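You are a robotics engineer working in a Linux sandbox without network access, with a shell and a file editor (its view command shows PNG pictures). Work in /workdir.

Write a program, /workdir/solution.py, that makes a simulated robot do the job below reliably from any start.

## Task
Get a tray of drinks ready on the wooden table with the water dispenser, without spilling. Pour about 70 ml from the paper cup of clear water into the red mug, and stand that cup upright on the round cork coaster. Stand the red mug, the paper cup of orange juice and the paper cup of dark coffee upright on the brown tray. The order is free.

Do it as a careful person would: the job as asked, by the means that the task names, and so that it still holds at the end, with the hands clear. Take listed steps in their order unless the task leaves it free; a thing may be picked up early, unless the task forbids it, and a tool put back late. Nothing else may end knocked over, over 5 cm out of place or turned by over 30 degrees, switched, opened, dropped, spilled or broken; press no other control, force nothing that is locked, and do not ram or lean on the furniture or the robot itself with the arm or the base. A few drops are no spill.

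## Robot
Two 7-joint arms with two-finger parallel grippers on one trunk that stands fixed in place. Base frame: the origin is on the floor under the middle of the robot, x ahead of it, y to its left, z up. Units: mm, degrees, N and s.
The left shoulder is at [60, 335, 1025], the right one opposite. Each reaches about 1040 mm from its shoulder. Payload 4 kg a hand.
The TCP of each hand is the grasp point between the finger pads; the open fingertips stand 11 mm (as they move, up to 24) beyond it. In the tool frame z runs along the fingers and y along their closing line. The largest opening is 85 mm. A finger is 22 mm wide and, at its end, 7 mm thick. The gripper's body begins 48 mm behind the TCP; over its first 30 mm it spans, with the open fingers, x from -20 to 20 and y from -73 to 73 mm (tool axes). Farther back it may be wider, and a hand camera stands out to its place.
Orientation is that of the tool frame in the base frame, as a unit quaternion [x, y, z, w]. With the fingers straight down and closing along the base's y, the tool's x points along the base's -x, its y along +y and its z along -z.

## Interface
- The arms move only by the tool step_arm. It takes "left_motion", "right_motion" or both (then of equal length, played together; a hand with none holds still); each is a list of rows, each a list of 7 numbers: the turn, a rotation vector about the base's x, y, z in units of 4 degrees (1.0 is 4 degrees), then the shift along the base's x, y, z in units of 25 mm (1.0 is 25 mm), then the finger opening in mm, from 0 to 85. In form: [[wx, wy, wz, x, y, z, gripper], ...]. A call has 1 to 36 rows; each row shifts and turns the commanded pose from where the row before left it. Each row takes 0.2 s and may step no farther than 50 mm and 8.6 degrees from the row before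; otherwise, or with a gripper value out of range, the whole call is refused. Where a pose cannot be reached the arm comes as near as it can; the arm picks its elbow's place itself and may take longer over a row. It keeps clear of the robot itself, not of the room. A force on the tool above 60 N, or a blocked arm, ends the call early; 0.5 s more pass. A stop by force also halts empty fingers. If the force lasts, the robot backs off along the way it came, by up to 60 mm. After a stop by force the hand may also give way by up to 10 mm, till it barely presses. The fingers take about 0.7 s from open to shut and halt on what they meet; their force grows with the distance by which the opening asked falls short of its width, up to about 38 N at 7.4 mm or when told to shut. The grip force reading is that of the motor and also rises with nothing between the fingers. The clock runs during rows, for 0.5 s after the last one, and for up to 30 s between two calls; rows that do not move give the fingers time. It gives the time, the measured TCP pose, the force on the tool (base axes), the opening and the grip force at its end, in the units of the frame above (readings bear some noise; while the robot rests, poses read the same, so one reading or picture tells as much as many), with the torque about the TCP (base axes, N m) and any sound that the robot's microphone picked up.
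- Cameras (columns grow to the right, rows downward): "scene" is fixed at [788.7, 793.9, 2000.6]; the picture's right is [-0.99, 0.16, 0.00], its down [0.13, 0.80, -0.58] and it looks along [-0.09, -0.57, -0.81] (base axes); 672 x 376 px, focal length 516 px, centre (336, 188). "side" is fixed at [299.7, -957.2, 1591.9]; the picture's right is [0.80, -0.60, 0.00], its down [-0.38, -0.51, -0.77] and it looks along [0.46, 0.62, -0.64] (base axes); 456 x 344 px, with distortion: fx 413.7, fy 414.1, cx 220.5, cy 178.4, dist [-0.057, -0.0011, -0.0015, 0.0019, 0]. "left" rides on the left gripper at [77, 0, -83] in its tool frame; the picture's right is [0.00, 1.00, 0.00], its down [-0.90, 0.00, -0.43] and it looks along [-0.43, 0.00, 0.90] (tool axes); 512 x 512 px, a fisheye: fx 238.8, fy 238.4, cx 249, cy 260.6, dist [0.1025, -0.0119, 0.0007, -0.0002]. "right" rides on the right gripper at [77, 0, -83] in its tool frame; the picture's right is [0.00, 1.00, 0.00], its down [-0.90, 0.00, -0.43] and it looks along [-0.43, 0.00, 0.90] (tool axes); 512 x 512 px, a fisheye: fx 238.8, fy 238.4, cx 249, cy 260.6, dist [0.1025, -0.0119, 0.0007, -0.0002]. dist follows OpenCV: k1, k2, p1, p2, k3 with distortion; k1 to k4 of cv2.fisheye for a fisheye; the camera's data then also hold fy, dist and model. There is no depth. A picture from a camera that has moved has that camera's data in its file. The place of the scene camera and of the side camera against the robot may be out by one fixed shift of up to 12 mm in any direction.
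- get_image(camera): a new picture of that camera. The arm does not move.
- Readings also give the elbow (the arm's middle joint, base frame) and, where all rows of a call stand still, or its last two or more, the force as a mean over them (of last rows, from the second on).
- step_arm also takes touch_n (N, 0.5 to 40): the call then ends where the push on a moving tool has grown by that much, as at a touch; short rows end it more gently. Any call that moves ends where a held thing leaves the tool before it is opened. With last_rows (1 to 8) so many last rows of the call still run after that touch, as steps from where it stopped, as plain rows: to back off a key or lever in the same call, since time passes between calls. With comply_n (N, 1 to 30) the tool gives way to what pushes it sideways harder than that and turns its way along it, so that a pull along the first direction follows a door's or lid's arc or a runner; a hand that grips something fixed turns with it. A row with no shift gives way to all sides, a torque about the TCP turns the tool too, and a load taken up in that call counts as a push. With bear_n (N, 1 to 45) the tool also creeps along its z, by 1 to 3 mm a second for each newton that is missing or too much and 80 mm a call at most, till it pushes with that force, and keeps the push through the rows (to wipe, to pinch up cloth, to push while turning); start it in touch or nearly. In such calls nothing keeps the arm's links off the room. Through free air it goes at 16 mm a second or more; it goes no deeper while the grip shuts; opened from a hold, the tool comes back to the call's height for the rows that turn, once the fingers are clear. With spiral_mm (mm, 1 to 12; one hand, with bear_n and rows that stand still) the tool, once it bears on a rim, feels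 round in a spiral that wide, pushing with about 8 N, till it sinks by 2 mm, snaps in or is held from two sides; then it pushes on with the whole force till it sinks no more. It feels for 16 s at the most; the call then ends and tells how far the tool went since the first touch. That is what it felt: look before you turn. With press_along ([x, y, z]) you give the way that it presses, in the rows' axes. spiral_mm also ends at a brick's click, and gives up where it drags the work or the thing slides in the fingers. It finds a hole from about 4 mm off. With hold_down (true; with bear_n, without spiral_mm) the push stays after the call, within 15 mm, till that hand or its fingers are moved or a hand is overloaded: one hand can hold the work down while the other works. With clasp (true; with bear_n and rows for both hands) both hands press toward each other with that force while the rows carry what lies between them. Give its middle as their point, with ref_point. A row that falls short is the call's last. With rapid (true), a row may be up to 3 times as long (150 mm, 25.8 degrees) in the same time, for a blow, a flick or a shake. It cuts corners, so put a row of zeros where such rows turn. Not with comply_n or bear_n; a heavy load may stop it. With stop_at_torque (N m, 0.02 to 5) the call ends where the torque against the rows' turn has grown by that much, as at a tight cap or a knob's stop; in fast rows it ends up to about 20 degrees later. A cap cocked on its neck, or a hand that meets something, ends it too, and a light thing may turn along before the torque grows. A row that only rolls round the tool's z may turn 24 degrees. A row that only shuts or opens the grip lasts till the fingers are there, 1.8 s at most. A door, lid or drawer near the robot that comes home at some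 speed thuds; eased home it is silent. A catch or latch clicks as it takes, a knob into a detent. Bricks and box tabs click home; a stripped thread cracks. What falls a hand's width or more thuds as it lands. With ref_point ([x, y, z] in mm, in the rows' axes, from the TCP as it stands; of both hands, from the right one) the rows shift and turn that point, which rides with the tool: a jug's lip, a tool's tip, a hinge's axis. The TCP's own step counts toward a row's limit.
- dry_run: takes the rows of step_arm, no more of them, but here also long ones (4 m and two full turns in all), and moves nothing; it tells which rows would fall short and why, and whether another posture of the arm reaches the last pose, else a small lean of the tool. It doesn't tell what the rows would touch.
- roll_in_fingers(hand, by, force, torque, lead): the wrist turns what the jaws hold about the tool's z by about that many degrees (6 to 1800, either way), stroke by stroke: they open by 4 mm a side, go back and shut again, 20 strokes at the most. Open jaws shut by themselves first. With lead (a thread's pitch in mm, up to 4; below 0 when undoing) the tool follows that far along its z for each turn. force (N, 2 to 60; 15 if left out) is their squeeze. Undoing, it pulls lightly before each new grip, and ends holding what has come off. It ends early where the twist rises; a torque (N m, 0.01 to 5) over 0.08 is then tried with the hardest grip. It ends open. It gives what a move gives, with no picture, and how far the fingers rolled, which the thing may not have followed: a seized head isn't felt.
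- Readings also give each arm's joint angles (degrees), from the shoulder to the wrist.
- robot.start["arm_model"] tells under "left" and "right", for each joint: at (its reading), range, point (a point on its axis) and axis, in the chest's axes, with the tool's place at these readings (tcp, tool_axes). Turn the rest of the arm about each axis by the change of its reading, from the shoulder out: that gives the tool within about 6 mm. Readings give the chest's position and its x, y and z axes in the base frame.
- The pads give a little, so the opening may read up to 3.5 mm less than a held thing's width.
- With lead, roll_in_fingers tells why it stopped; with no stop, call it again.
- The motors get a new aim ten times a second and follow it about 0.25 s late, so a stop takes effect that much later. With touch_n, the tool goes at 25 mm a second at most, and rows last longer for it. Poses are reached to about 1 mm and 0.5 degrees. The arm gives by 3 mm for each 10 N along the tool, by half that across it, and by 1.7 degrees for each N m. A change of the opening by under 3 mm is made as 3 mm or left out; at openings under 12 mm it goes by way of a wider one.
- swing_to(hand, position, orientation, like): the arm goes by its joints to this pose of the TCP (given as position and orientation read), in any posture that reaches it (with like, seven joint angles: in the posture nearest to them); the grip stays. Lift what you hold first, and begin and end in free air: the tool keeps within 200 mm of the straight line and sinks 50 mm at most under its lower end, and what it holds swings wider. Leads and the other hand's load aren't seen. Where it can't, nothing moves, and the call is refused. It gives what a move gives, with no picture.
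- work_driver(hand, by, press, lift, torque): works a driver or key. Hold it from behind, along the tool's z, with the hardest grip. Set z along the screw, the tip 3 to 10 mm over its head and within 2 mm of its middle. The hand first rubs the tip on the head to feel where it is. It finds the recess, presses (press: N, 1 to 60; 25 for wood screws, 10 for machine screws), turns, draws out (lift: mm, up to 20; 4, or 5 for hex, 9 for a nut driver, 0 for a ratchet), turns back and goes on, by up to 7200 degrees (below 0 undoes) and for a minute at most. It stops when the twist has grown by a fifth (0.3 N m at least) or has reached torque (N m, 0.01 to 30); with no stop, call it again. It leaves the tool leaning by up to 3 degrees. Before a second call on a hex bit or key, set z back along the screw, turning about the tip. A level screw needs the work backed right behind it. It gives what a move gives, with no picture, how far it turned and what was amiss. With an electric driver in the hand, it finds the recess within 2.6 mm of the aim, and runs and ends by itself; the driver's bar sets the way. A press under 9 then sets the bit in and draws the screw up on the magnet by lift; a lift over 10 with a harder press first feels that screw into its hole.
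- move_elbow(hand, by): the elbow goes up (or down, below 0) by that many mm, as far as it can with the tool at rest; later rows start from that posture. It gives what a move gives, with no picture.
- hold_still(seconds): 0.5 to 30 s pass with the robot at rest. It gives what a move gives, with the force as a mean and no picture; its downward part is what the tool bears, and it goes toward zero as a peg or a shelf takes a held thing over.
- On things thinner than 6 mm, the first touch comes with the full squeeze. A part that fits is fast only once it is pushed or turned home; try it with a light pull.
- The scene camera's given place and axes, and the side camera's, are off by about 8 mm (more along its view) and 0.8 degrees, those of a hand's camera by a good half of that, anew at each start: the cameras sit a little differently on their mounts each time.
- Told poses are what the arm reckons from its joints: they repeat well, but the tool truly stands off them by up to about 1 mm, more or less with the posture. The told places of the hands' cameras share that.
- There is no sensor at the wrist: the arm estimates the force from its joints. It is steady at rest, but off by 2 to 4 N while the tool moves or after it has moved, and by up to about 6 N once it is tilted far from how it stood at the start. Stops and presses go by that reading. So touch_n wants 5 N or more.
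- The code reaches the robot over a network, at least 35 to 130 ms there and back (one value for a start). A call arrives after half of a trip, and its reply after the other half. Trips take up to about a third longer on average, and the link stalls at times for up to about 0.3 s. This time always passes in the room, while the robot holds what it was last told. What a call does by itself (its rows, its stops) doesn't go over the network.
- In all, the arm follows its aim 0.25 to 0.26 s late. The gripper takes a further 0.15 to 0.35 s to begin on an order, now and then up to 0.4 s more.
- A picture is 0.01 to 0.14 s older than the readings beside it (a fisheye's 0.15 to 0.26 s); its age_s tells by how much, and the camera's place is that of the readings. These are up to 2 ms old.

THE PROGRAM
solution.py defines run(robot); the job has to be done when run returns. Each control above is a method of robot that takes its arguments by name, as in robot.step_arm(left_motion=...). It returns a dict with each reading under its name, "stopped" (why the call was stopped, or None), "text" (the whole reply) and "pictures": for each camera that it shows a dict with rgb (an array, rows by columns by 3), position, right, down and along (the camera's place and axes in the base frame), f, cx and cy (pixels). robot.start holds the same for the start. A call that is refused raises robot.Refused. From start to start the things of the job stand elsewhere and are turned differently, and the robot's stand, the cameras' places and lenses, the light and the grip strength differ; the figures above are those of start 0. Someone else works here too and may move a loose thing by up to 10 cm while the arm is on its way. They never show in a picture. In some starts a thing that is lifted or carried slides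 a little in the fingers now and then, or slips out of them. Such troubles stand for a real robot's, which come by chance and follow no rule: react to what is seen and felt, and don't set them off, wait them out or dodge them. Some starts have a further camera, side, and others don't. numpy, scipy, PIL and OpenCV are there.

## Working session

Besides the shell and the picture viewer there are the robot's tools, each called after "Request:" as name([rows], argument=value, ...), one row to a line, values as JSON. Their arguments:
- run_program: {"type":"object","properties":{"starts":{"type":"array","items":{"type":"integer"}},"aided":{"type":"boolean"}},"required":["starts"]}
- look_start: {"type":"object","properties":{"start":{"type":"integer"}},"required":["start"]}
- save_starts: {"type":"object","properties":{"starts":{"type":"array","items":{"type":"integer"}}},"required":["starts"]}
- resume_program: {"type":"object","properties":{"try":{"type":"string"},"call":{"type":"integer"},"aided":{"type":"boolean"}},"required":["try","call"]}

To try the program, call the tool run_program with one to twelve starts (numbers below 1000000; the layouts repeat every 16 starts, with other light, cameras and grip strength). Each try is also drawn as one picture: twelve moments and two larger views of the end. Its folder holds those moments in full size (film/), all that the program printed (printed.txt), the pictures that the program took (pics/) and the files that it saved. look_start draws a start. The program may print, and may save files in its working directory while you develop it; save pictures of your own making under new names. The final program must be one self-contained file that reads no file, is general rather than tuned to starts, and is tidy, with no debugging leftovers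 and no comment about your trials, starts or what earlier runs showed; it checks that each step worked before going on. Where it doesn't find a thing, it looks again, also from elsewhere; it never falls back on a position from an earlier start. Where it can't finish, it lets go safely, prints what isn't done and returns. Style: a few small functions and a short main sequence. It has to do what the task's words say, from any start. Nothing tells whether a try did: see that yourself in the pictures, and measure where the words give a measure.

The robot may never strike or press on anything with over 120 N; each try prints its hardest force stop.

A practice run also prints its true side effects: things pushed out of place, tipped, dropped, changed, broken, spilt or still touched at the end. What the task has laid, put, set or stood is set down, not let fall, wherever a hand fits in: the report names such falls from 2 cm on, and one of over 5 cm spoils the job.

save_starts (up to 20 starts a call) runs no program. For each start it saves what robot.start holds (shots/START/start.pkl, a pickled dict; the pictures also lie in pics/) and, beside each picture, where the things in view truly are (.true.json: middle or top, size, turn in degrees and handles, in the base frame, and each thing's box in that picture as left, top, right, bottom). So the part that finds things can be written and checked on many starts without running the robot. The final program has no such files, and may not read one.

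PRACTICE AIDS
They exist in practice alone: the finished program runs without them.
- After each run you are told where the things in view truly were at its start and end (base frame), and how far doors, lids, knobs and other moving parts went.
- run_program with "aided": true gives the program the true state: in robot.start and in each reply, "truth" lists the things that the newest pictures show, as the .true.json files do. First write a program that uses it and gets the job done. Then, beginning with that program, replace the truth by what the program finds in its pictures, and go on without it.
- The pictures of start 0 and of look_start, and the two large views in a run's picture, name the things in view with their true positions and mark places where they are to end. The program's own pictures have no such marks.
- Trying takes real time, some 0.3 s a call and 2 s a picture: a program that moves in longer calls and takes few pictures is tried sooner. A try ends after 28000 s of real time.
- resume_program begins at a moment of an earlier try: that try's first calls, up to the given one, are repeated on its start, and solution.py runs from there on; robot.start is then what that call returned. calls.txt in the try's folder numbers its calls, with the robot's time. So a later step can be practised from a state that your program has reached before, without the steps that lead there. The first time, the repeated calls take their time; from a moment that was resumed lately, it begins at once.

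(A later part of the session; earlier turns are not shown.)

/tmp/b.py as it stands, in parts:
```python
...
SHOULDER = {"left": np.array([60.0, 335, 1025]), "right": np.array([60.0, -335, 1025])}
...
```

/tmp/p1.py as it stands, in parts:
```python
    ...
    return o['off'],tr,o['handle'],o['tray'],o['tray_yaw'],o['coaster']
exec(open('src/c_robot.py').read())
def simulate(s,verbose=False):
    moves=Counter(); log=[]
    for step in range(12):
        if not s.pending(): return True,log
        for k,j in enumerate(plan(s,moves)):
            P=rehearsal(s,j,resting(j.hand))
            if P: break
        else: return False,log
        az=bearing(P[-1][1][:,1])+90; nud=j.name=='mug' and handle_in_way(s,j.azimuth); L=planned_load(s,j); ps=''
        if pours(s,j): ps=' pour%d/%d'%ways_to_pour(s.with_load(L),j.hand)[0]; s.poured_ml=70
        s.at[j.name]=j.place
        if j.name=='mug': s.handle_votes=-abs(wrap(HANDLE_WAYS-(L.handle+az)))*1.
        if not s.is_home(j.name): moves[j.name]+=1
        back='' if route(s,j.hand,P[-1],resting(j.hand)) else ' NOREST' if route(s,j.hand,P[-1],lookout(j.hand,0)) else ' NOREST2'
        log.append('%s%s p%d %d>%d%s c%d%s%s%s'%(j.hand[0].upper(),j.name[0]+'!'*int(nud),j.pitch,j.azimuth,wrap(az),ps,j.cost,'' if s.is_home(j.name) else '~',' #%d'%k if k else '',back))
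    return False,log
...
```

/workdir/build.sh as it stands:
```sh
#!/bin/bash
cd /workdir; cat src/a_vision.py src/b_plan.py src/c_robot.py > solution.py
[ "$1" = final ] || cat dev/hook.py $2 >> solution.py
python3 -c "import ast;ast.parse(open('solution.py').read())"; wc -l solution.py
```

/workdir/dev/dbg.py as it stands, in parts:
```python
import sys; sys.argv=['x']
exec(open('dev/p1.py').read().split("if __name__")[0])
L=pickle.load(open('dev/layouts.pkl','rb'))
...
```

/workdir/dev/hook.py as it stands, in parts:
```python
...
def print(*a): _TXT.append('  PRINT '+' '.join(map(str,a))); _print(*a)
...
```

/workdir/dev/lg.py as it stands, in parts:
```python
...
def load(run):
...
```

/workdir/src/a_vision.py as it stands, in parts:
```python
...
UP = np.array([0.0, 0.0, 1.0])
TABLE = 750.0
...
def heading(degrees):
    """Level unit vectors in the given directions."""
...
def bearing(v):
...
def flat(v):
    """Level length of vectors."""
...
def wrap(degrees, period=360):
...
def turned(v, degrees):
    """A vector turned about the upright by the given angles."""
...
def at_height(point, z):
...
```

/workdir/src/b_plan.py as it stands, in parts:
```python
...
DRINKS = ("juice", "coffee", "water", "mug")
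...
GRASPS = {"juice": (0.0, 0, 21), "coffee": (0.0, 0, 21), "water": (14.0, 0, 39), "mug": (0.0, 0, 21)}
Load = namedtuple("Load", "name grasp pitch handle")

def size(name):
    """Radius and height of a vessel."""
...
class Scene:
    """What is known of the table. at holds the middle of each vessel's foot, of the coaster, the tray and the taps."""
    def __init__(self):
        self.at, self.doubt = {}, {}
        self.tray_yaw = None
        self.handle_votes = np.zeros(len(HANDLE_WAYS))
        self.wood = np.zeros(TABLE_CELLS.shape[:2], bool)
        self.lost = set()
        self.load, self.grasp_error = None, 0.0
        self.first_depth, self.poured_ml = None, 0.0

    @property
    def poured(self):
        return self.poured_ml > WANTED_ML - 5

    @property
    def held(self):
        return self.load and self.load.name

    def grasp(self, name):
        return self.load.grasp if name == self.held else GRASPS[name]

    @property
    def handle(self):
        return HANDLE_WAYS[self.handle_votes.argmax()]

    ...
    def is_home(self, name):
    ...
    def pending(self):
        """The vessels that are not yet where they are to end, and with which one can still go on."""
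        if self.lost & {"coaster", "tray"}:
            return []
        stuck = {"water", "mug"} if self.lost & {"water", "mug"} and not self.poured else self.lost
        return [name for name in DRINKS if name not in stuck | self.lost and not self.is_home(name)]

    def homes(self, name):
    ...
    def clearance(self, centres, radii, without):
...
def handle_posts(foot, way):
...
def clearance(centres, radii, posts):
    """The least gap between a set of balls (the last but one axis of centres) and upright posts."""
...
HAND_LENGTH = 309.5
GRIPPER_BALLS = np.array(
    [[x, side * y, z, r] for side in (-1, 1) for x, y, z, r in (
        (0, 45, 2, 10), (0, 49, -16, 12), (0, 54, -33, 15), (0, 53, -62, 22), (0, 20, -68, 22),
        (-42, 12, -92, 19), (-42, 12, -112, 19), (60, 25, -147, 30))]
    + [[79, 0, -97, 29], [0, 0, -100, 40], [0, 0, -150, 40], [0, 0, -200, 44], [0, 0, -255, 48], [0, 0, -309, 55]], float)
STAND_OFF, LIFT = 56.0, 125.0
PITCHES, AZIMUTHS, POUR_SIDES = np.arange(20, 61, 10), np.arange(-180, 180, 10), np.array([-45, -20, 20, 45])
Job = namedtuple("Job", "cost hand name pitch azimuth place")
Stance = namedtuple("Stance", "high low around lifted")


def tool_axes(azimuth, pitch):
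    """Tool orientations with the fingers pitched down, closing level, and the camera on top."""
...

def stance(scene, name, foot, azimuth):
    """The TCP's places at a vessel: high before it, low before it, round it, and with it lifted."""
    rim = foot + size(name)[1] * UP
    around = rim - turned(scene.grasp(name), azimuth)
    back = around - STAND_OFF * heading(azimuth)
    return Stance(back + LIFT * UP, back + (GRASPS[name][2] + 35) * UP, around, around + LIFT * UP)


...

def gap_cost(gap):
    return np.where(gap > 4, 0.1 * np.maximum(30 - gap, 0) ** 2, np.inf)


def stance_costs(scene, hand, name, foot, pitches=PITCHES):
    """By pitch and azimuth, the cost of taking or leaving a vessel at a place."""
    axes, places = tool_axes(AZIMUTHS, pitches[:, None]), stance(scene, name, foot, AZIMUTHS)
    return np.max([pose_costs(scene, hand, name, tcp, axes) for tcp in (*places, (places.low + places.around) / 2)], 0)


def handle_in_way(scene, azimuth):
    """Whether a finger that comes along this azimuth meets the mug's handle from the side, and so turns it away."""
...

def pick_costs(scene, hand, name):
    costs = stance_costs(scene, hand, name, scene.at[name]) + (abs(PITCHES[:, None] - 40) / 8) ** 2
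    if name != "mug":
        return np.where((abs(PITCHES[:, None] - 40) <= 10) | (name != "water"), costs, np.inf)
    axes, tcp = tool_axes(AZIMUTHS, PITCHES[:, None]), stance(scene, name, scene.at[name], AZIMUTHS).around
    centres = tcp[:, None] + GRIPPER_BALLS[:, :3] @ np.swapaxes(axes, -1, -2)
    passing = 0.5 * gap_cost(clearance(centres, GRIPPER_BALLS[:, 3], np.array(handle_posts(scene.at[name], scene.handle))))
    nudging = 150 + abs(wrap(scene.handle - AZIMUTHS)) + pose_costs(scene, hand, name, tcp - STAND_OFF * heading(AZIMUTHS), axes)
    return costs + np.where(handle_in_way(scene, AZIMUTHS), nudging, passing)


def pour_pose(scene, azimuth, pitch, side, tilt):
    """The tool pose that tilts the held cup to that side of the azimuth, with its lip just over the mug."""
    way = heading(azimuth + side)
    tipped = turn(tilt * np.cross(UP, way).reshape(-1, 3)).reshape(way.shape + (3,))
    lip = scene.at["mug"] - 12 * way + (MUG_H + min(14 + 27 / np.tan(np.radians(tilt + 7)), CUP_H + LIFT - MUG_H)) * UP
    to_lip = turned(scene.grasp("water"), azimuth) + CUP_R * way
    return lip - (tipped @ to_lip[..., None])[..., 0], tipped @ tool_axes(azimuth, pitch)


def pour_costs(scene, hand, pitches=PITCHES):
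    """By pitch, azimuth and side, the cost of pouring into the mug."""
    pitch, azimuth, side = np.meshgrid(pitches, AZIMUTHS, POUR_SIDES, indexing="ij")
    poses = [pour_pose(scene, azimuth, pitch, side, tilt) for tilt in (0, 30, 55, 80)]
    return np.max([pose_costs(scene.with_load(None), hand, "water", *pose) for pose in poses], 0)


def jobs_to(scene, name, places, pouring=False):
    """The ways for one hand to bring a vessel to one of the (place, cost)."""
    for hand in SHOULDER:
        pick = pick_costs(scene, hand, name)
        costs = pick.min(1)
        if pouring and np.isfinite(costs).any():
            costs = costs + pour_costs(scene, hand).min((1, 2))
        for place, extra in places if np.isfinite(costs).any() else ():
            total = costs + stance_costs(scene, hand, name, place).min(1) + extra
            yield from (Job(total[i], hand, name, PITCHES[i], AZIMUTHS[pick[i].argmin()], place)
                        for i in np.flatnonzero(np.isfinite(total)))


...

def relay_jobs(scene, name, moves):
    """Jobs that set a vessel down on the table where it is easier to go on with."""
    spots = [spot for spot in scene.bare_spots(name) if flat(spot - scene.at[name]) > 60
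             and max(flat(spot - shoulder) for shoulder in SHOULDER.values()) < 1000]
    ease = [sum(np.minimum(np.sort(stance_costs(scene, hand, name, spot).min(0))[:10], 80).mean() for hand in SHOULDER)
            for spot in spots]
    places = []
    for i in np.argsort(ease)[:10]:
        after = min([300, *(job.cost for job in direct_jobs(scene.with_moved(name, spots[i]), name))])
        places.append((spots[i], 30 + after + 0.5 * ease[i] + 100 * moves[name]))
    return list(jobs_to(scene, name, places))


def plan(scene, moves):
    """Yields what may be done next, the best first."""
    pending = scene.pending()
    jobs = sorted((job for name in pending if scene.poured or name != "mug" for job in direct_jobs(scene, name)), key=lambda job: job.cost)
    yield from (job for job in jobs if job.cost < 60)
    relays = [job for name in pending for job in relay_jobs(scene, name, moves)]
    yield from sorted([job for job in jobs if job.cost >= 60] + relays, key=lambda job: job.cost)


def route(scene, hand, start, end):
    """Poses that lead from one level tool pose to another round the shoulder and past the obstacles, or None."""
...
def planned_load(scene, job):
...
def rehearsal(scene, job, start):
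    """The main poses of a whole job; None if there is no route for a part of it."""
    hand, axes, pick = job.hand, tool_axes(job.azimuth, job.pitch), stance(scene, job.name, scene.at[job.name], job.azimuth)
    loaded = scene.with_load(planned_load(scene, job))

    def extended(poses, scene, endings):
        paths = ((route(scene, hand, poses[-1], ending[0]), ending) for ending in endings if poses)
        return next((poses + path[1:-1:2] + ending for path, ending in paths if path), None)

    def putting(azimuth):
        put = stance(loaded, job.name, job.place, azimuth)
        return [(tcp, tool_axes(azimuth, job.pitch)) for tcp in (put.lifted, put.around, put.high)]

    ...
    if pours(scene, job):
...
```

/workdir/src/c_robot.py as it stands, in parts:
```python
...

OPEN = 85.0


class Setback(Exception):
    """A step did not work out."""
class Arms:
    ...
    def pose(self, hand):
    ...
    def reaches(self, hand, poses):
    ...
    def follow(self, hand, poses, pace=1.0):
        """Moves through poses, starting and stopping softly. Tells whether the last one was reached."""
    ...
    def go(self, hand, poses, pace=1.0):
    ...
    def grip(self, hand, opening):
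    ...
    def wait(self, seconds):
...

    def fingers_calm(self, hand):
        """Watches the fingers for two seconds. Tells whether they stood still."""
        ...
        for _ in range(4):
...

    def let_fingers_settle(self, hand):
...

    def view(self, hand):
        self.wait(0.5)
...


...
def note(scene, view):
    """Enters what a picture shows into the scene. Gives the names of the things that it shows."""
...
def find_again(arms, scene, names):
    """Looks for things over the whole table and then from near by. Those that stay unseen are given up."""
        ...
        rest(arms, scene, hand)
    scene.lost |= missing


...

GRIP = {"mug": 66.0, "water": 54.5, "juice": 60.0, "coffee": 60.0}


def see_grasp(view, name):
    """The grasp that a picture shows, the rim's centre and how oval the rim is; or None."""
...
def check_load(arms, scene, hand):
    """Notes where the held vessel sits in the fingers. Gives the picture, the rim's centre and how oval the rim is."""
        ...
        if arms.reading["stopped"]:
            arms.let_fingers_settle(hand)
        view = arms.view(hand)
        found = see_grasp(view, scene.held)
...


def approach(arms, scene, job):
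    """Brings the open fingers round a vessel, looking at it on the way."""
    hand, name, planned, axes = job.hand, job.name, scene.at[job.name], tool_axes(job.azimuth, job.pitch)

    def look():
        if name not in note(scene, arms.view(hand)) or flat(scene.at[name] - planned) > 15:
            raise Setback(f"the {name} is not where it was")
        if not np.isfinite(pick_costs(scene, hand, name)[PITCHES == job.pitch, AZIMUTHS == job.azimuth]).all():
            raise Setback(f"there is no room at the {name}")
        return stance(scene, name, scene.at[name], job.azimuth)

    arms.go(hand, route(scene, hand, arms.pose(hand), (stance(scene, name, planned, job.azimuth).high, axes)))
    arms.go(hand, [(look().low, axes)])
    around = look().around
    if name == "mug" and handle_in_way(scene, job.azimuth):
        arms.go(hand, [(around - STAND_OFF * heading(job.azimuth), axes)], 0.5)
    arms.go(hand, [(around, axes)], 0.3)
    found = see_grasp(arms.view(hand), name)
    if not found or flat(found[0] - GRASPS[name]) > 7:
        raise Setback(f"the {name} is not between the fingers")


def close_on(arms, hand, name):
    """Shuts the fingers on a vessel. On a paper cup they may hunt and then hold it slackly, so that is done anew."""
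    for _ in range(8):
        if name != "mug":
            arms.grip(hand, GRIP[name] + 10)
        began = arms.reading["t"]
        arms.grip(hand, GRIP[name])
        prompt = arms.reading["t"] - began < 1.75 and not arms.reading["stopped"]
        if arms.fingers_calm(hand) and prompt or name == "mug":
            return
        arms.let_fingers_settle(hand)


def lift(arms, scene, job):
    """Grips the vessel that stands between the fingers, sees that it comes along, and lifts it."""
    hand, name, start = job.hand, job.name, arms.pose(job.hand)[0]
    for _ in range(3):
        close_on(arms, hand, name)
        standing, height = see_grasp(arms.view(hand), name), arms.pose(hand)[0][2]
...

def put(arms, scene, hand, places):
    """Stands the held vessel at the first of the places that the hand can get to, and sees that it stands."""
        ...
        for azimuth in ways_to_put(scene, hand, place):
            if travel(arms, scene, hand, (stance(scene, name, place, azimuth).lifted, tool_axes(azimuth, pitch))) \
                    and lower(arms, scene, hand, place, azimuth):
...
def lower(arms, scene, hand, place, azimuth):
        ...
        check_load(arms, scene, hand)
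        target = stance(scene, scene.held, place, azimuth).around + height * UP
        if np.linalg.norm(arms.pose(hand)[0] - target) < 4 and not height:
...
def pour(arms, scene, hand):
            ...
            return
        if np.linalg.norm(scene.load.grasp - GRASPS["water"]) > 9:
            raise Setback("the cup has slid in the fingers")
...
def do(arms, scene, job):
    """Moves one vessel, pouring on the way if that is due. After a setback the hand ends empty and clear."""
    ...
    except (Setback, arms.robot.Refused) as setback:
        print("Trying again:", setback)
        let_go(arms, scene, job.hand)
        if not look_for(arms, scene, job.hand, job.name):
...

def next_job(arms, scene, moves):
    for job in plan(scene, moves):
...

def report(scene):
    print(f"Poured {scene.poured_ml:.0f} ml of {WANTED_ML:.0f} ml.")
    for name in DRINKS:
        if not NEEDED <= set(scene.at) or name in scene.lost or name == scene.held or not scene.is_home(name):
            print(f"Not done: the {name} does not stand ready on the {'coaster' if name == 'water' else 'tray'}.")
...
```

View /workdir/runs/023_start6/pics/000_scene.png

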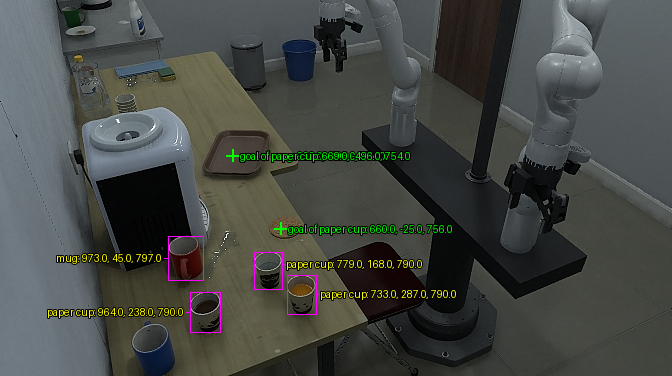

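```bash
cd /workdir; cat dev/e_rec5.py | head -30; sed -n 262,276p runs/018_start6/calls.txt | cut -c1-150; cat > dev/e_far.py <<'E'
def _run(robot):
    arms=Arms(robot); h='left'; arms.opening[h]=66.0
    def say(t):
        r=arms.reading; p,A=arms.pose(h)
        print(t,p.round(0),'d%.0f'%flat(p-SHOULDER[h]),'pitch %.1f'%np.degrees(np.arcsin(-A[2,2])),np.round(r[h+'_joint angles']).astype(int),np.round(r[h+'_wrist_force']).astype(int),r['stopped'] and 'STOP')
    p0,A=arms.pose(h); u=heading(bearing(p0-SHOULDER[h])); say('start')
    arms.follow(h,[(p0-50*u+10*UP,A)],0.3); say('back')
    arms.follow(h,[(p0-50*u+60*UP,A)],0.5); say('up')
    for d in (-30,-15,0,15):
        arms.follow(h,[(p0+d*u+60*UP,A)],0.3); say('out %d'%d)
        arms.follow(h,[(p0+d*u+110*UP,A)],0.5); say('  up')
        arms.follow(h,[(p0+d*u+60*UP,A)],0.5)
E
./build.sh dev dev/e_far.py
```

```text
def _run(robot):
    R=robot._r; arms,scene=Arms(robot),Scene(); survey(arms,scene)
    for name in ("juice","coffee"):
        job=min(jobs_to(scene,name,[(scene.at[name],0)]),key=lambda j:j.cost); H=job.hand; M=H+"_motion"; D=GRIP[name]+6
        approach(arms,scene,job); S=[]
        def call(rows):
            t=S[-1]["t"] if S else 0; r=R.step_arm(**{M:rows}); r["d"]=r["t"]-t; S.append(r); arms.reading=r
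        def one(x): call([[0,0,0,0,0,0,x]])
        def steady():
            s=[]
            while len(s)<10 and (len(s)<2 or np.ptp([a for a,b in s[-2:]])>0.7):
                r=R.hold_still(seconds=0.5); s.append((r[H+"_finger_gap"],r[H+"_gripper_force"])); S.append(r)
            return '%+.1f/%.1f'%(s[-1][0]-g,np.mean(s[-2:],0)[1])
        g=D-5
        def rows(gs): call([[0,0,0,0,0,0.02*(-1)**i,x] for i,x in enumerate(gs)])
        rec={'base':[g,g],'b.6':[g,g+.6],'c.6':[g,g,g+.6,g+.6],'b1':[g,g+1],'c1':[g,g,g+1,g+1]}; out={k:[] for k in rec}
        for i in range(9):
            for j,(k,gs) in enumerate(rec.items()):
                one(D+4)
                if j==0:
                    arms.opening[H]=D+4; v=arms.view(H); f=see_grasp(v,name); S.append(arms.reading)
                    if f: arms.shift_to(H,v.tcp+turned((f[0]-GRASPS[name])*[1,1,0],v.azimuth),0.2); S.append(arms.reading)
                n=len(S); rows(gs); t=steady()
                kick=any(r["stopped"] or r[H+"_gripper_force"]>5 or abs(r[H+"_finger_gap"]-g)>3 for r in S[n:]) or len(S)-n>3
                out[k].append(t+'K'*kick+'C'*any("crack" in r["text"] for r in S[n:]))
        for k in out: _TXT.append('EXP %s %s %s'%(name,k,' '.join(out[k])))
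        arms.grip(H,85); rest(arms,scene,H)
262 396.6 s hold_still
263 396.7 s get_image
264 398.2 s step_arm
265 399.4 s hold_still
266 400.5 s hold_still
267 401.6 s hold_still
268 402.7 s hold_still
269 403.8 s hold_still
270 403.9 s get_image
271 405.5 s step_arm
272 406.6 s hold_still
273 406.7 s get_image
274 409.7 s step_arm
275 410.8 s hold_still
276 411.9 s hold_still
1257 solution.py
```

Request:
resume_program(try="018_start6", call=270, aided=true)

```text
start 6: the program ran to its end; ended at 432 s after 14 calls; force stops 0; side effects: mug is still touched; picture: runs/024_start6/film.png
truly, at the start (base frame, mm): paper cup middle [779.0, 168.0, 790.0], turned -13.0 degrees; mug middle [973.0, 45.0, 797.0], turned 75.0 degrees; coaster top [660.0, -25.0, 756.0], turned 90.0 degrees; tray top [669.0, -496.0, 754.0], turned 61.0 degrees; paper cup middle [733.0, 287.0, 790.0], turned 98.0 degrees; paper cup middle [964.0, 238.0, 790.0], turned -149.0 degrees
truly, at the end (base frame, mm): paper cup middle [696.0, 100.0, 790.0], turned -26.0 degrees; mug middle [1002.0, 24.0, 798.0], turned 28.0 degrees; coaster top [660.0, -25.0, 756.0], turned 90.0 degrees; tray top [669.0, -496.0, 754.0], turned 61.0 degrees; paper cup middle [730.0, -441.0, 794.0], turned 70.0 degrees; paper cup middle [659.0, -586.0, 794.0], turned 133.0 degrees; hot tap lever middle [893.0, -135.0, 913.0], turned to -0.0 degrees (shut 0.0, open 13.0); drip grille middle [897.0, -182.0, 776.0], turned -90.0 degrees; water dispenser middle [1006.0, -182.0, 933.0], turned -90.0 degrees; drip tray middle [896.0, -182.0, 767.0], turned -90.0 degrees; cold tap lever middle [893.0, -229.0, 913.0], turned to -0.0 degrees (shut 0.0, open 13.0); mug middle [1100.0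, 282.0, 797.0], turned -90.0 degrees; coaster middle [660.0, -25.0, 753.0], turned 90.0 degrees
truly, parts that move: cold tap lever turns from 0 (shut) to 13 (open) degrees: -0 at the start, -0 to -0 on the way, -0 at the end; hot tap lever turns from 0 (shut) to 13 (open) degrees: -0 at the start, -0 to -0 on the way, -0 at the end
start [980.  23. 825.] d972 pitch 30.2 [  7  85 -39  29  23  14  20] [1 3 2] None
back [932.  39. 833.] d920 pitch 30.5 [  3  74 -30  52  21   1  13] [ 0  1 -4] None
up [933.  39. 886.] d922 pitch 29.9 [  3  70 -30  52  20   5  12] [ 0  0 -5] None
out -30 [953.  33. 884.] d943 pitch 30.1 [  4  74 -33  44  20  10  14] [-1  1 -3] None
  up [952.  33. 936.] d942 pitch 30.2 [  4  69 -32  43  20  14  13] [ 1  0 -4] None
out -15 [966.  28. 885.] d957 pitch 30.2 [  5  76 -34  37  20  13  16] [ 1  0 -4] None
  up [966.  29. 938.] d956 pitch 30.2 [  6  72 -33  36  19  18  14] [-1  0 -4] None
out 0 [980.  23. 883.] d971 pitch 30.6 [  7  79 -36  29  20  19  19] [-1 -1 -4] None
  up [974.  24. 877.] d965 pitch 33.5 [  8  79 -35  27  18  23  18] [ 0  0 -4] STOP
out 15 [985.  20. 827.] d977 pitch 33.5 [ 10  87 -38  18  18  25  24] [-2  1 -4] STOP
  up [982.  22. 829.] d974 pitch 36.3 [ 11  88 -36  11  16  32  23] [-1  1 -2] STOP
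```

```bash
cd /workdir
cat > /tmp/g.py <<'E'
import sys; sys.path[:0]=['dev','src']
exec(open('src/a_vision.py').read()+open('src/b_plan.py').read())
B=GRIPPER_BALLS.copy()
for k in (0,8):
    B[k:k+4,1]-=np.sign(B[k,1])*np.array([15,15,12,4])
s=Scene(); s.at={'mug':np.array([0,0,750.])}
post=np.array([[0,0,845,0,0,39.]])
for pitch in (30,40,50):
  for side in (20,45,65,80,90):
    o=[]
    for t in (30,45,55,62,68,74,80):
        tcp,A=pour_pose(s,np.array(0.),np.array(pitch),np.array(side),t)
        c=tcp+B[:,:3]@A.T
        g=[clearance(c[i:i+1],B[i:i+1,3],post) for i in range(len(B))]
        o.append('%3.0f(%2d)'%(min(g),np.argmin(g)))
    print(pitch,side,*o, 'minz %.0f'%((c[:,2]-B[:,3]).min()-750))
E
python3 /tmp/g.py
```

```text
30 20  38( 0)  39( 0)  40( 0)  41( 0)  42( 0)  43( 0)  43( 0) minz 131
30 45  25( 0)  25( 0)  27( 0)  28( 0)  29( 0)  30( 0)  30( 0) minz 117
30 65  15( 0)  14( 0)  16( 0)  17( 0)  18( 0)  19( 0)  20( 0) minz 107
30 80  10( 0)   7( 0)   9( 0)  11( 0)  11( 2)  11( 2)  10( 2) minz 87
30 90   8( 0)   3( 2)   1( 2)   1( 2)   1( 2)   1( 2)   1( 2) minz 75
40 20  38( 0)  39( 0)  41( 0)  42( 0)  43( 0)  43( 0)  44( 0) minz 131
40 45  25( 0)  25( 0)  27( 0)  28( 0)  29( 0)  30( 0)  30( 0) minz 117
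40 65  15( 0)  14( 0)  16( 0)  17( 0)  19( 0)  20( 0)  20( 0) minz 106
40 80  10( 0)   7( 0)   9( 0)   8( 2)   8( 2)   7( 2)   6( 2) minz 88
40 90   8( 0)   4( 0)   0( 2)  -1( 2)  -2( 2)  -3( 2)  -3( 2) minz 76
50 20  38( 0)  39( 0)  41( 0)  42( 0)  43( 0)  43( 0)  44( 0) minz 131
50 45  25( 0)  25( 0)  27( 0)  28( 0)  29( 0)  30( 0)  31( 0) minz 117
50 65  15( 0)  14( 0)  16( 0)  18( 0)  19( 0)  18( 2)  17( 2) minz 105
50 80  10( 0)   7( 0)   8( 2)   6( 2)   5( 2)   4( 2)   3( 2) minz 88
50 90   8( 0)   4( 0)   1( 2)  -2( 2)  -4( 2)  -5( 2)  -6( 3) minz 78
```

```bash
cd /workdir; cp -r src src_ctx4; python3 - <<'E'
import re
def sub(s,a,b,n=1):
    assert s.count(a)>=1,(a,)
    assert n==0 or s.count(a)==n,(a,s.count(a))
    return s.replace(a,b)
s=open('src/b_plan.py').read()
s=sub(s,'''        self.lost = set()
''','''        self.given_up, self.failed_jobs, self.relays = set(), [], Counter()
''')
s=sub(s,'''        if self.lost & {"coaster", "tray"}:
            return []
        stuck = {"water", "mug"} if self.lost & {"water", "mug"} and not self.poured else self.lost
        return [name for name in DRINKS if name not in stuck | self.lost and not self.is_home(name)]
''','''        if self.given_up & {"coaster", "tray"}:
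            return []
        stuck = {"water", "mug"} if self.given_up & {"water", "mug"} and not self.poured else set()
        return [name for name in DRINKS if name not in stuck | self.given_up and not self.is_home(name)]
''')
s=sub(s,'''GRIPPER_BALLS = np.array(
    [[x, side * y, z, r] for side in (-1, 1) for x, y, z, r in (
        (0, 45, 2, 10), (0, 49, -16, 12), (0, 54, -33, 15), (0, 53, -62, 22), (0, 20, -68, 22),
        (-42, 12, -92, 19), (-42, 12, -112, 19), (60, 25, -147, 30))]
    + [[79, 0, -97, 29], [0, 0, -100, 40], [0, 0, -150, 40], [0, 0, -200, 44], [0, 0, -255, 48], [0, 0, -309, 55]], float)
STAND_OFF, LIFT = 56.0, 125.0
PITCHES, AZIMUTHS, POUR_SIDES = np.arange(20, 61, 10), np.arange(-180, 180, 10), np.array([-45, -20, 20, 45])
Job = namedtuple("Job", "cost hand name pitch azimuth place")
Stance = namedtuple("Stance", "high low around lifted")
''','''STAND_OFF, FIRST_LIFT, LIFT, LIFTING_REACH = 56.0, 14.0, 125.0, 920.0
PITCHES, AZIMUTHS, POUR_SIDES = np.arange(20, 61, 10), np.arange(-180, 180, 10), np.array([-65, -45, -20, 20, 45, 65])
Job = namedtuple("Job", "cost hand name pitch azimuth place")
Stance = namedtuple("Stance", "high low around raised lifted")
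''')
s=sub(s,s[s.index('def stance(scene'):s.index('def gap_cost')],'''def stance(scene, hand, name, foot, azimuth):
    """The TCP's places at a vessel: high before it, low before it, round it, with it just raised and with it lifted.

    A rim that has moved ahead in the fingers has done so by leaning, so the foot is still where it was gripped.
    At full stretch the arm cannot raise a load, so a far vessel is drawn in meanwhile.
    """
    around = foot + size(name)[1] * UP - turned([GRASPS[name][0], *scene.grasp(name)[1:]], azimuth)
    back, reach = around - STAND_OFF * heading(azimuth), around - SHOULDER[hand]
    drawn = around - np.maximum(flat(reach) - LIFTING_REACH, 0)[..., None] * heading(bearing(reach))
    return Stance(back + LIFT * UP, back + (GRASPS[name][2] + 35) * UP, around, drawn + FIRST_LIFT * UP, drawn + LIFT * UP)


def gripper_balls(opening=OPEN):
    """Balls (x, y, z, radius), in tool axes, round the gripper and the wrist."""
    shut = (OPEN - opening) / 2
    pairs = ((0, 45 - shut, 2, 10), (0, 49 - shut, -16, 12), (0, 54 - 0.8 * shut, -33, 15), (0, 53 - 0.25 * shut, -62, 22),
             (0, 20, -68, 22), (-42, 12, -92, 19), (-42, 12, -112, 19), (60, 25, -147, 30))
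    singles = [[79, 0, -97, 29], [0, 0, -100, 40], [0, 0, -150, 40], [0, 0, -200, 44], [0, 0, -255, 48], [0, 0, -309, 55]]
    return np.array([[x, side * y, z, r] for side in (-1, 1) for x, y, z, r in pairs] + singles, float)


def hand_balls(load):
    """Balls round the gripper and what it holds."""
    if load is None:
        return gripper_balls()
    radius, height = size(load.name)
    centres = [load.grasp + (radius - height - 6) * UP] + [66 * heading(load.handle) - 25 * UP] * (load.name == "mug")
    return np.vstack([gripper_balls(), np.column_stack([centres @ tool_axes(0, load.pitch), [radius, 14][:len(centres)]])])


def pose_costs(scene, hand, name, tcp, axes, balls=None):
    """How awkward tool poses are; infinite where out of reach or too near to anything but the named vessel."""
    wrist = tcp - HAND_LENGTH * axes[..., 2] - SHOULDER[hand]
    slack = np.minimum(722 - np.linalg.norm(wrist, axis=-1), flat(wrist) - 255)
    bend = np.degrees(np.arccos(np.clip(np.sum(axes[..., 2] * (heading(bearing(wrist)) - 0.7 * UP), -1) / 1.221, -1, 1)))
    inward = bearing(wrist) * (-1 if hand == "left" else 1)
    reached = (slack > 0) & (bend < 85) & (inward < 68)
    gap, balls = np.zeros(reached.shape), hand_balls(scene.load) if balls is None else balls
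    centres = np.broadcast_to(tcp, wrist.shape)[reached][:, None] + balls[:, :3] @ np.swapaxes(axes[reached], 1, 2)
    gap[reached] = scene.clearance(centres, balls[:, 3], name)
    return gap_cost(gap) + 0.3 * np.maximum(50 - slack, 0) + (bend / 18) ** 2


''')
s=sub(s,'stance(scene, name, foot, AZIMUTHS)','stance(scene, hand, name, foot, AZIMUTHS)')
s=sub(s,s[s.index('def pick_costs'):s.index('def pour_pose')],'''def pick_costs(scene, hand, name):
    costs = stance_costs(scene, hand, name, scene.at[name]) + (abs(PITCHES[:, None] - 40) / 8) ** 2
    for job in scene.failed_jobs:
        costs[PITCHES == job.pitch, AZIMUTHS == job.azimuth] += 40 * ((job.hand, job.name) == (hand, name))
    if name != "mug":
        return np.where((abs(PITCHES[:, None] - 40) <= 10) | (name != "water"), costs, np.inf)
    axes, tcp = tool_axes(AZIMUTHS, PITCHES[:, None]), stance(scene, hand, name, scene.at[name], AZIMUTHS).around
    balls, handle = gripper_balls(), np.array(handle_posts(scene.at[name], scene.handle))
    passing = 0.5 * gap_cost(clearance(tcp[:, None] + balls[:, :3] @ np.swapaxes(axes, -1, -2), balls[:, 3], handle))
    stroke = np.max([pose_costs(scene, hand, name, tcp + ahead * heading(AZIMUTHS), axes) for ahead in (-STAND_OFF, 12)], 0)
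    return costs + np.where(handle_in_way(scene, AZIMUTHS), 150 + abs(wrap(scene.handle - AZIMUTHS)) + stroke, passing)


''')
s=sub(s,s[s.index('def pour_costs'):s.index('def jobs_to')],'''def pour_costs(scene, hand, pitches=PITCHES):
    """By pitch, azimuth and side, the cost of pouring into the mug. Sideways is best: that way the cup cannot swivel."""
    pitch, azimuth, side = np.meshgrid(pitches, AZIMUTHS, POUR_SIDES, indexing="ij")
    poses, balls = [pour_pose(scene, azimuth, pitch, side, tilt) for tilt in (0, 30, 55, 80)], gripper_balls(GRIP["water"])
    return np.max([pose_costs(scene, hand, "water", *pose, balls) for pose in poses], 0) + 1.5 * (50 - abs(side))


''')
s=sub(s,'def relay_jobs(scene, name, moves):','def relay_jobs(scene, name):')
s=sub(s,'min([300, *(job','min([600, *(job')
s=sub(s,'100 * moves[name]','100 * scene.relays[name]')
s=sub(s,'def plan(scene, moves):','def plan(scene):')
s=sub(s,'relay_jobs(scene, name, moves)','relay_jobs(scene, name)')
s=sub(s,'stance(scene, job.name, scene.at[job.name], job.azimuth)','stance(scene, job.hand, job.name, scene.at[job.name], job.azimuth)')
s=sub(s,'stance(loaded, job.name,','stance(loaded, hand, job.name,')
s=sub(s,'''Load = namedtuple''','''OPEN, GRIP = 85.0, {"juice": 60.0, "coffee": 60.0, "water": 54.5, "mug": 66.0}
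Load = namedtuple''')
open('src/b_plan.py','w').write(s)

s=open('src/c_robot.py').read()
s=sub(s,'''OPEN = 85.0


''','')
s=sub(s,s[s.index('    def fingers_calm'):s.index('    def view(self')],'''    def steady_grip(self, hand):
        """Waits until the fingers stand still. Gives their mean force."""
        readings = []
        while len(readings) < 4 or len(readings) < 20 and np.ptp(readings[-4:], 0)[0] > 0.7:
            self.wait(0.5)
            readings.append([self.reading[hand + "_finger_gap"], self.reading[hand + "_gripper_force"]])
        return np.mean(readings[-4:], 0)[1]

''')
s=sub(s,'scene.lost |= missing','scene.given_up |= missing')
s=sub(s,'''GRIP = {"mug": 66.0, "water": 54.5, "juice": 60.0, "coffee": 60.0}


''','')
s=sub(s,'arms.let_fingers_settle(hand)\n        view','arms.steady_grip(hand)\n        view')
s=sub(s,s[s.index('def approach'):s.index('def put(')],'''def approach(arms, scene, job):
    """Brings the open fingers round a vessel, looking at it on the way."""
    hand, name, planned, axes = job.hand, job.name, scene.at[job.name], tool_axes(job.azimuth, job.pitch)

    def look():
        if name not in note(scene, arms.view(hand)) or flat(scene.at[name] - planned) > 15:
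            raise Setback(f"the {name} is not where it was")
        if not np.isfinite(pick_costs(scene, hand, name)[PITCHES == job.pitch, AZIMUTHS == job.azimuth]).all():
            raise Setback(f"there is no room at the {name}")
        return stance(scene, hand, name, scene.at[name], job.azimuth)

    arms.go(hand, route(scene, hand, arms.pose(hand), (stance(scene, hand, name, planned, job.azimuth).high, axes)))
    arms.go(hand, [(look().low, axes)])
    around = look().around
    if name == "mug" and handle_in_way(scene, job.azimuth):
        arms.go(hand, [(around - STAND_OFF * heading(job.azimuth), axes)], 0.5)
    for _ in range(3):
        arms.go(hand, [(around, axes)], 0.3)
        found = see_grasp(arms.view(hand), name)
        if not found:
            break
        miss = turned(found[0] - GRASPS[name], job.azimuth) * [1, 1, 0]
        if flat(miss) < 5:
            scene.at[name] = at_height(found[1], scene.at[name][2])
            return
        around = around + miss
    raise Setback(f"the {name} is not between the fingers")


def close_on(arms, hand, name):
    """Shuts the fingers on a vessel. They may hunt on a paper cup and then hold it slackly; that is done anew."""
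    for least_force in (1.5, 1.4, 1.2, 1.0, 0) if name == "water" else (1.0, 0.8, 0):
        if name != "mug":
            arms.grip(hand, GRIP[name] + 10)
        arms.grip(hand, GRIP[name])
        if arms.steady_grip(hand) > least_force:
            return


def carry(arms, scene, hand, pose, pace):
    """Takes the held vessel straight to a pose, looking at it after each stop and at the end."""
    for _ in range(4):
        arrived = arms.follow(hand, [pose], pace)
        check_load(arms, scene, hand)
        if arrived:
            return
    raise Setback(f"the {scene.held} cannot be moved")


def lift(arms, scene, job):
    """Grips the vessel that stands between the fingers, sees that it comes along, and lifts it."""
    hand, name, foot, axes = job.hand, job.name, scene.at[job.name], tool_axes(job.azimuth, job.pitch)
    close_on(arms, hand, name)
    standing = see_grasp(arms.view(hand), name)
    if not standing:
        raise Setback(f"the {name} does not show in the fingers")
    scene.grasp_error = (standing[1][2] - foot[2] - size(name)[1]) * UP
    scene.load = planned_load(scene, job)
    carry(arms, scene, hand, (stance(scene, hand, name, foot, job.azimuth).raised, axes), 0.15)
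    if scene.sunk > FIRST_LIFT - 5:
        scene.load = None
        raise Setback(f"the {name} does not come along")
    carry(arms, scene, hand, (stance(scene, hand, name, foot, job.azimuth).lifted, axes), 1)


''')
s=sub(s,'stance(scene, name, place, azimuth)','stance(scene, hand, name, place, azimuth)',2)
s=sub(s,'stance(scene, scene.held, place','stance(scene, hand, scene.held, place')
s=sub(s,'if np.linalg.norm(scene.load.grasp - GRASPS["water"]) > 9:','if scene.sunk > 12:')
s=sub(s,'''        print("Trying again:", setback)
''','''        print("Setback:", setback)
        scene.failed_jobs.append(job)
''')
s=sub(s,s[s.index('def next_job'):s.index('def report')],'''def next_job(arms, scene):
    for job in plan(scene):
        poses = rehearsal(scene, job, arms.pose(job.hand))
        if poses and arms.reaches(job.hand, poses[1:]):
            return job
    raise Setback("no way is left to go on")


def work(arms, scene):
    """Does job after job, until a last look at the whole table shows that nothing is left to do."""
    for _ in range(30):
        if not scene.pending():
            find_again(arms, scene, {*DRINKS, "coaster", "tray"} - scene.given_up)
            if not scene.pending():
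                return
        job = next_job(arms, scene)
        do(arms, scene, job)
        scene.relays[job.name] += job.place[2] == TABLE
        if sum(failed.name == job.name for failed in scene.failed_jobs) > 7:
            scene.given_up.add(job.name)


''')
s=sub(s,'name in scene.lost','name in scene.given_up')
open('src/c_robot.py','w').write(s)
s=open('src/b_plan.py').read()
s=sub(s,'''    @property
    def handle(self):''','''    @property
    def sunk(self):
        """How far the held vessel has slid down in the fingers."""
        return GRASPS[self.held][2] - self.load.grasp[2]

    @property
    def handle(self):''')
open('src/b_plan.py','w').write(s)
s=open('dev/p1.py').read()
s=s.replace('moves=Counter(); ','').replace('plan(s,moves)','plan(s)').replace('moves[j.name]','s.relays[j.name]')
open('dev/p1.py','w').write(s)
E
grep -n "GRIPPER_BALLS\|lost\|let_fingers\|moves" src/*.py; timeout 550 python3 dev/p1.py
```

```text
0 True 2s Rj p30 50>-20 c1 | Lw p30 -40>-20 pour-10/65 c2 | Lc p40 -10>-40 c43~ | Rc p40 10>-20 c0 | Rm p40 20>-10 c0
1 True 1s Lc p40 -10>-40 c0 | Rj p40 40>-10 c0 | Lw p50 -20>-30 pour10/65 c4 | Rm p50 10>30 c6
2 True 1s Rc p50 40>-60 c8 #3 | Rj p60 20>-70 c10 #3 | Rw p50 -60>70 pour0/65 c46 | Rm p50 0>-60 c18
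3 True 1s Rw p40 30>40 pour40/65 c0 | Lc p20 0>-30 c22 | Lj p30 0>-40 c55 | Rm p60 30>50 c12
4 True 1s Lj p40 0>-40 c0 | Lw p40 -10>0 pour0/65 c0 | Lc p30 10>-40 c23 | Rm p50 0>0 c10
5 True 1s Lw p40 -20>-30 pour-10/65 c0 | Rj p30 40>-10 c1 | Lc p30 -10>-40 c2 | Rm p50 20>0 c6
6 True 3s Rj p30 20>-10 c6 | Lc p20 -10>-50 c51 | Lm! p30 -30>-40 c349~ | Lw p40 -10>-30 pour-60/-65 c0 | Rm p60 20>40 c12
7 True 2s Rw p40 30>40 pour50/65 c0 | Rj p30 10>-10 c55 | Lc p30 -10>-40 c38~ | Rc p40 10>-10 c0 | Rm p50 80>-10 c14
8 True 1s Lw p40 -20>-30 pour-60/-65 c0 | Rj p40 50>-10 c0 | Lc p30 -10>-50 c22 #1 | Rm p60 10>30 c15
9 True 1s Rw p40 30>40 pour50/65 c0 | Rj p40 50>-20 c0 | Rc p30 30>-10 c3 | Rm p40 40>-40 c6
10 True 3s Lw p40 -20>-30 pour-60/-65 c0 | Rj p40 50>-10 c0 | Lc p40 -10>-20 c33~ | Rc p40 40>-20 c0 | Rm p50 -60>10 c15
11 True 1s Lw p40 -10>-30 pour0/65 c0 | Lc p40 -10>-40 c6 | Rj p20 50>-10 c18 | Rm p50 70>0 c21
12 True 5s Rj p20 40>-10 c18 | Lc p20 -10>-50 c19 | Lw p40 -20>-30 c633~ | Lm p20 -40>-10 c76~ | Lw p40 -30>-20 pour-30/-65 c0 | Lm p40 -30>-40 c152~ | Rm p50 -40>20 c17
13 True 2s Rw p40 20>30 pour50/65 c0 | Rj p40 50>-20 c11 | Lc p40 -10>-40 c38~ | Rc p40 10>-10 c0 | Rm p50 -10>-20 c8
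14 True 6s Lw p50 -30>-10 pour-80/-65 c4 | Lc p40 -10>-40 c33~ | Rc p40 10>-10 c0 | Lj p40 0>-40 c33~ | Rj p40 10>-30 c0 | Rm p50 40>-40 c9
15 True 1s Rj p40 10>-50 c0 | Rc p40 -10>-60 c0 | Rw p50 -50>-60 pour-60/-65 c38 | Rm p50 -70>-80 c14
```

```bash
cd /workdir; ./build.sh dev
```

```text
1263 solution.py
```

Request:
run_program(starts=[6,7,12,9], aided=true)

```text
start 6: the program ran to its end; ended at 795 s after 503 calls; force stops 0; side effects: none; picture: runs/025_start6/film.png
truly, at the start (base frame, mm): paper cup middle [779.0, 168.0, 790.0], turned -13.0 degrees; mug middle [973.0, 45.0, 797.0], turned 75.0 degrees; coaster top [660.0, -25.0, 756.0], turned 90.0 degrees; tray top [669.0, -496.0, 754.0], turned 61.0 degrees; paper cup middle [733.0, 287.0, 790.0], turned 98.0 degrees; paper cup middle [964.0, 238.0, 790.0], turned -149.0 degrees
truly, at the end (base frame, mm): paper cup middle [660.0, -28.0, 796.0], turned -35.0 degrees; mug middle [751.0, -453.0, 801.0], turned -49.0 degrees; coaster top [660.0, -25.0, 756.0], turned 90.0 degrees; tray top [669.0, -496.0, 754.0], turned 61.0 degrees; paper cup middle [663.0, -581.0, 794.0], turned 128.0 degrees; paper cup middle [626.0, -485.0, 794.0], turned 160.0 degrees
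truly, parts that move: dispenser power switch turns from -12 (shut) to 12 (open) degrees: -12 at the start, -12 to -12 on the way, -12 at the end; cold tap lever turns from 0 (shut) to 13 (open) degrees: -0 at the start, -0 to -0 on the way, -0 at the end; dispenser heat switch turns from -12 (shut) to 12 (open) degrees: -12 at the start, -12 to -12 on the way, -12 at the end; hot tap lever turns from 0 (shut) to 13 (open) degrees: -0 at the start, -0 to -0 on the way, -0 at the end
Setback: the juice does not come along
Poured 67 ml of 70 ml.

start 7: the program ran to its end; ended at 551 s after 344 calls; force stops 0; side effects: none; picture: runs/025_start7/film.png
truly, at the start (base frame, mm): paper cup middle [801.0, 165.0, 790.0], turned -91.0 degrees; mug middle [708.0, -35.0, 797.0], turned -79.0 degrees; coaster top [685.0, 205.0, 756.0], turned -100.0 degrees; tray top [844.0, -504.0, 754.0], turned 0.0 degrees; paper cup middle [681.0, 321.0, 790.0], turned 82.0 degrees; paper cup middle [969.0, 185.0, 790.0], turned 27.0 degrees
truly, at the end (base frame, mm): paper cup middle [686.0, 205.0, 796.0], turned -79.0 degrees; mug middle [744.0, -544.0, 801.0], turned -168.0 degrees; coaster top [685.0, 205.0, 756.0], turned -100.0 degrees; tray top [844.0, -504.0, 754.0], turned 0.0 degrees; paper cup middle [927.0, -542.0, 794.0], turned 63.0 degrees; paper cup middle [844.0, -469.0, 794.0], turned -14.0 degrees
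truly, parts that move: dispenser power switch turns from -12 (shut) to 12 (open) degrees: -12 at the start, -12 to -12 on the way, -12 at the end; cold tap lever turns from 0 (shut) to 13 (open) degrees: -0 at the start, -0 to -0 on the way, -0 at the end; dispenser heat switch turns from -12 (shut) to 12 (open) degrees: -12 at the start, -12 to -12 on the way, -12 at the end; hot tap lever turns from 0 (shut) to 13 (open) degrees: -0 at the start, -0 to -0 on the way, -0 at the end
Poured 66 ml of 70 ml.

start 12: the program ran to its end; ended at 704 s after 456 calls; force stops 0; side effects: none; picture: runs/025_start12/film.png
truly, at the start (base frame, mm): paper cup middle [867.0, 54.0, 790.0], turned -94.0 degrees; mug middle [994.0, 41.0, 797.0], turned -86.0 degrees; coaster top [718.0, 96.0, 756.0], turned -177.0 degrees; tray top [709.0, -463.0, 754.0], turned 36.0 degrees; paper cup middle [797.0, 324.0, 790.0], turned -102.0 degrees; paper cup middle [972.0, 219.0, 790.0], turned 145.0 degrees
truly, at the end (base frame, mm): paper cup middle [718.0, 97.0, 796.0], turned -94.0 degrees; mug middle [681.0, -543.0, 801.0], turned -16.0 degrees; coaster top [718.0, 96.0, 756.0], turned -177.0 degrees; tray top [709.0, -463.0, 754.0], turned 36.0 degrees; paper cup middle [798.0, -445.0, 794.0], turned -157.0 degrees; paper cup middle [689.0, -434.0, 794.0], turned 103.0 degrees
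truly, parts that move: dispenser power switch turns from -12 (shut) to 12 (open) degrees: -12 at the start, -12 to -12 on the way, -12 at the end; cold tap lever turns from 0 (shut) to 13 (open) degrees: -0 at the start, -0 to -0 on the way, -0 at the end; dispenser heat switch turns from -12 (shut) to 12 (open) degrees: -12 at the start, -12 to -12 on the way, -12 at the end; hot tap lever turns from 0 (shut) to 13 (open) degrees: -0 at the start, -0 to -0 on the way, -0 at the end
Poured 70 ml of 70 ml.

start 9: the program ran to its end; ended at 1831 s after 1366 calls; force stops 0; side effects: none; picture: runs/025_start9/film.png
truly, at the start (base frame, mm): paper cup middle [805.0, 66.0, 790.0], turned 95.0 degrees; mug middle [601.0, -61.0, 797.0], turned 62.0 degrees; coaster top [648.0, 143.0, 756.0], turned 37.0 degrees; tray top [678.0, -522.0, 754.0], turned -57.0 degrees; paper cup middle [673.0, 320.0, 790.0], turned 64.0 degrees; paper cup middle [859.0, 162.0, 790.0], turned 3.0 degrees; coaster middle [648.0, 143.0, 753.0], turned 37.0 degrees
truly, at the end (base frame, mm): paper cup middle [652.0, 141.0, 796.0], turned 103.0 degrees; mug middle [665.0, -51.0, 797.0], turned -4.0 degrees; coaster top [648.0, 143.0, 756.0], turned 37.0 degrees; tray top [678.0, -522.0, 754.0], turned -57.0 degrees; paper cup middle [747.0, -572.0, 794.0], turned -6.0 degrees; paper cup middle [695.0, -482.0, 794.0], turned -51.0 degrees
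truly, parts that move: dispenser power switch turns from -12 (shut) to 12 (open) degrees: -12 at the start, -12 to -12 on the way, -12 at the end; cold tap lever turns from 0 (shut) to 13 (open) degrees: -0 at the start, -0 to -0 on the way, -0 at the end; dispenser heat switch turns from -12 (shut) to 12 (open) degrees: -12 at the start, -12 to -12 on the way, -12 at the end; hot tap lever turns from 0 (shut) to 13 (open) degrees: -0 at the start, -0 to -0 on the way, -0 at the end
Setback: the mug does not come along
Setback: the mug does not come along
Poured 68 ml of 70 ml.
Not done: the mug does not stand ready on the tray.
```

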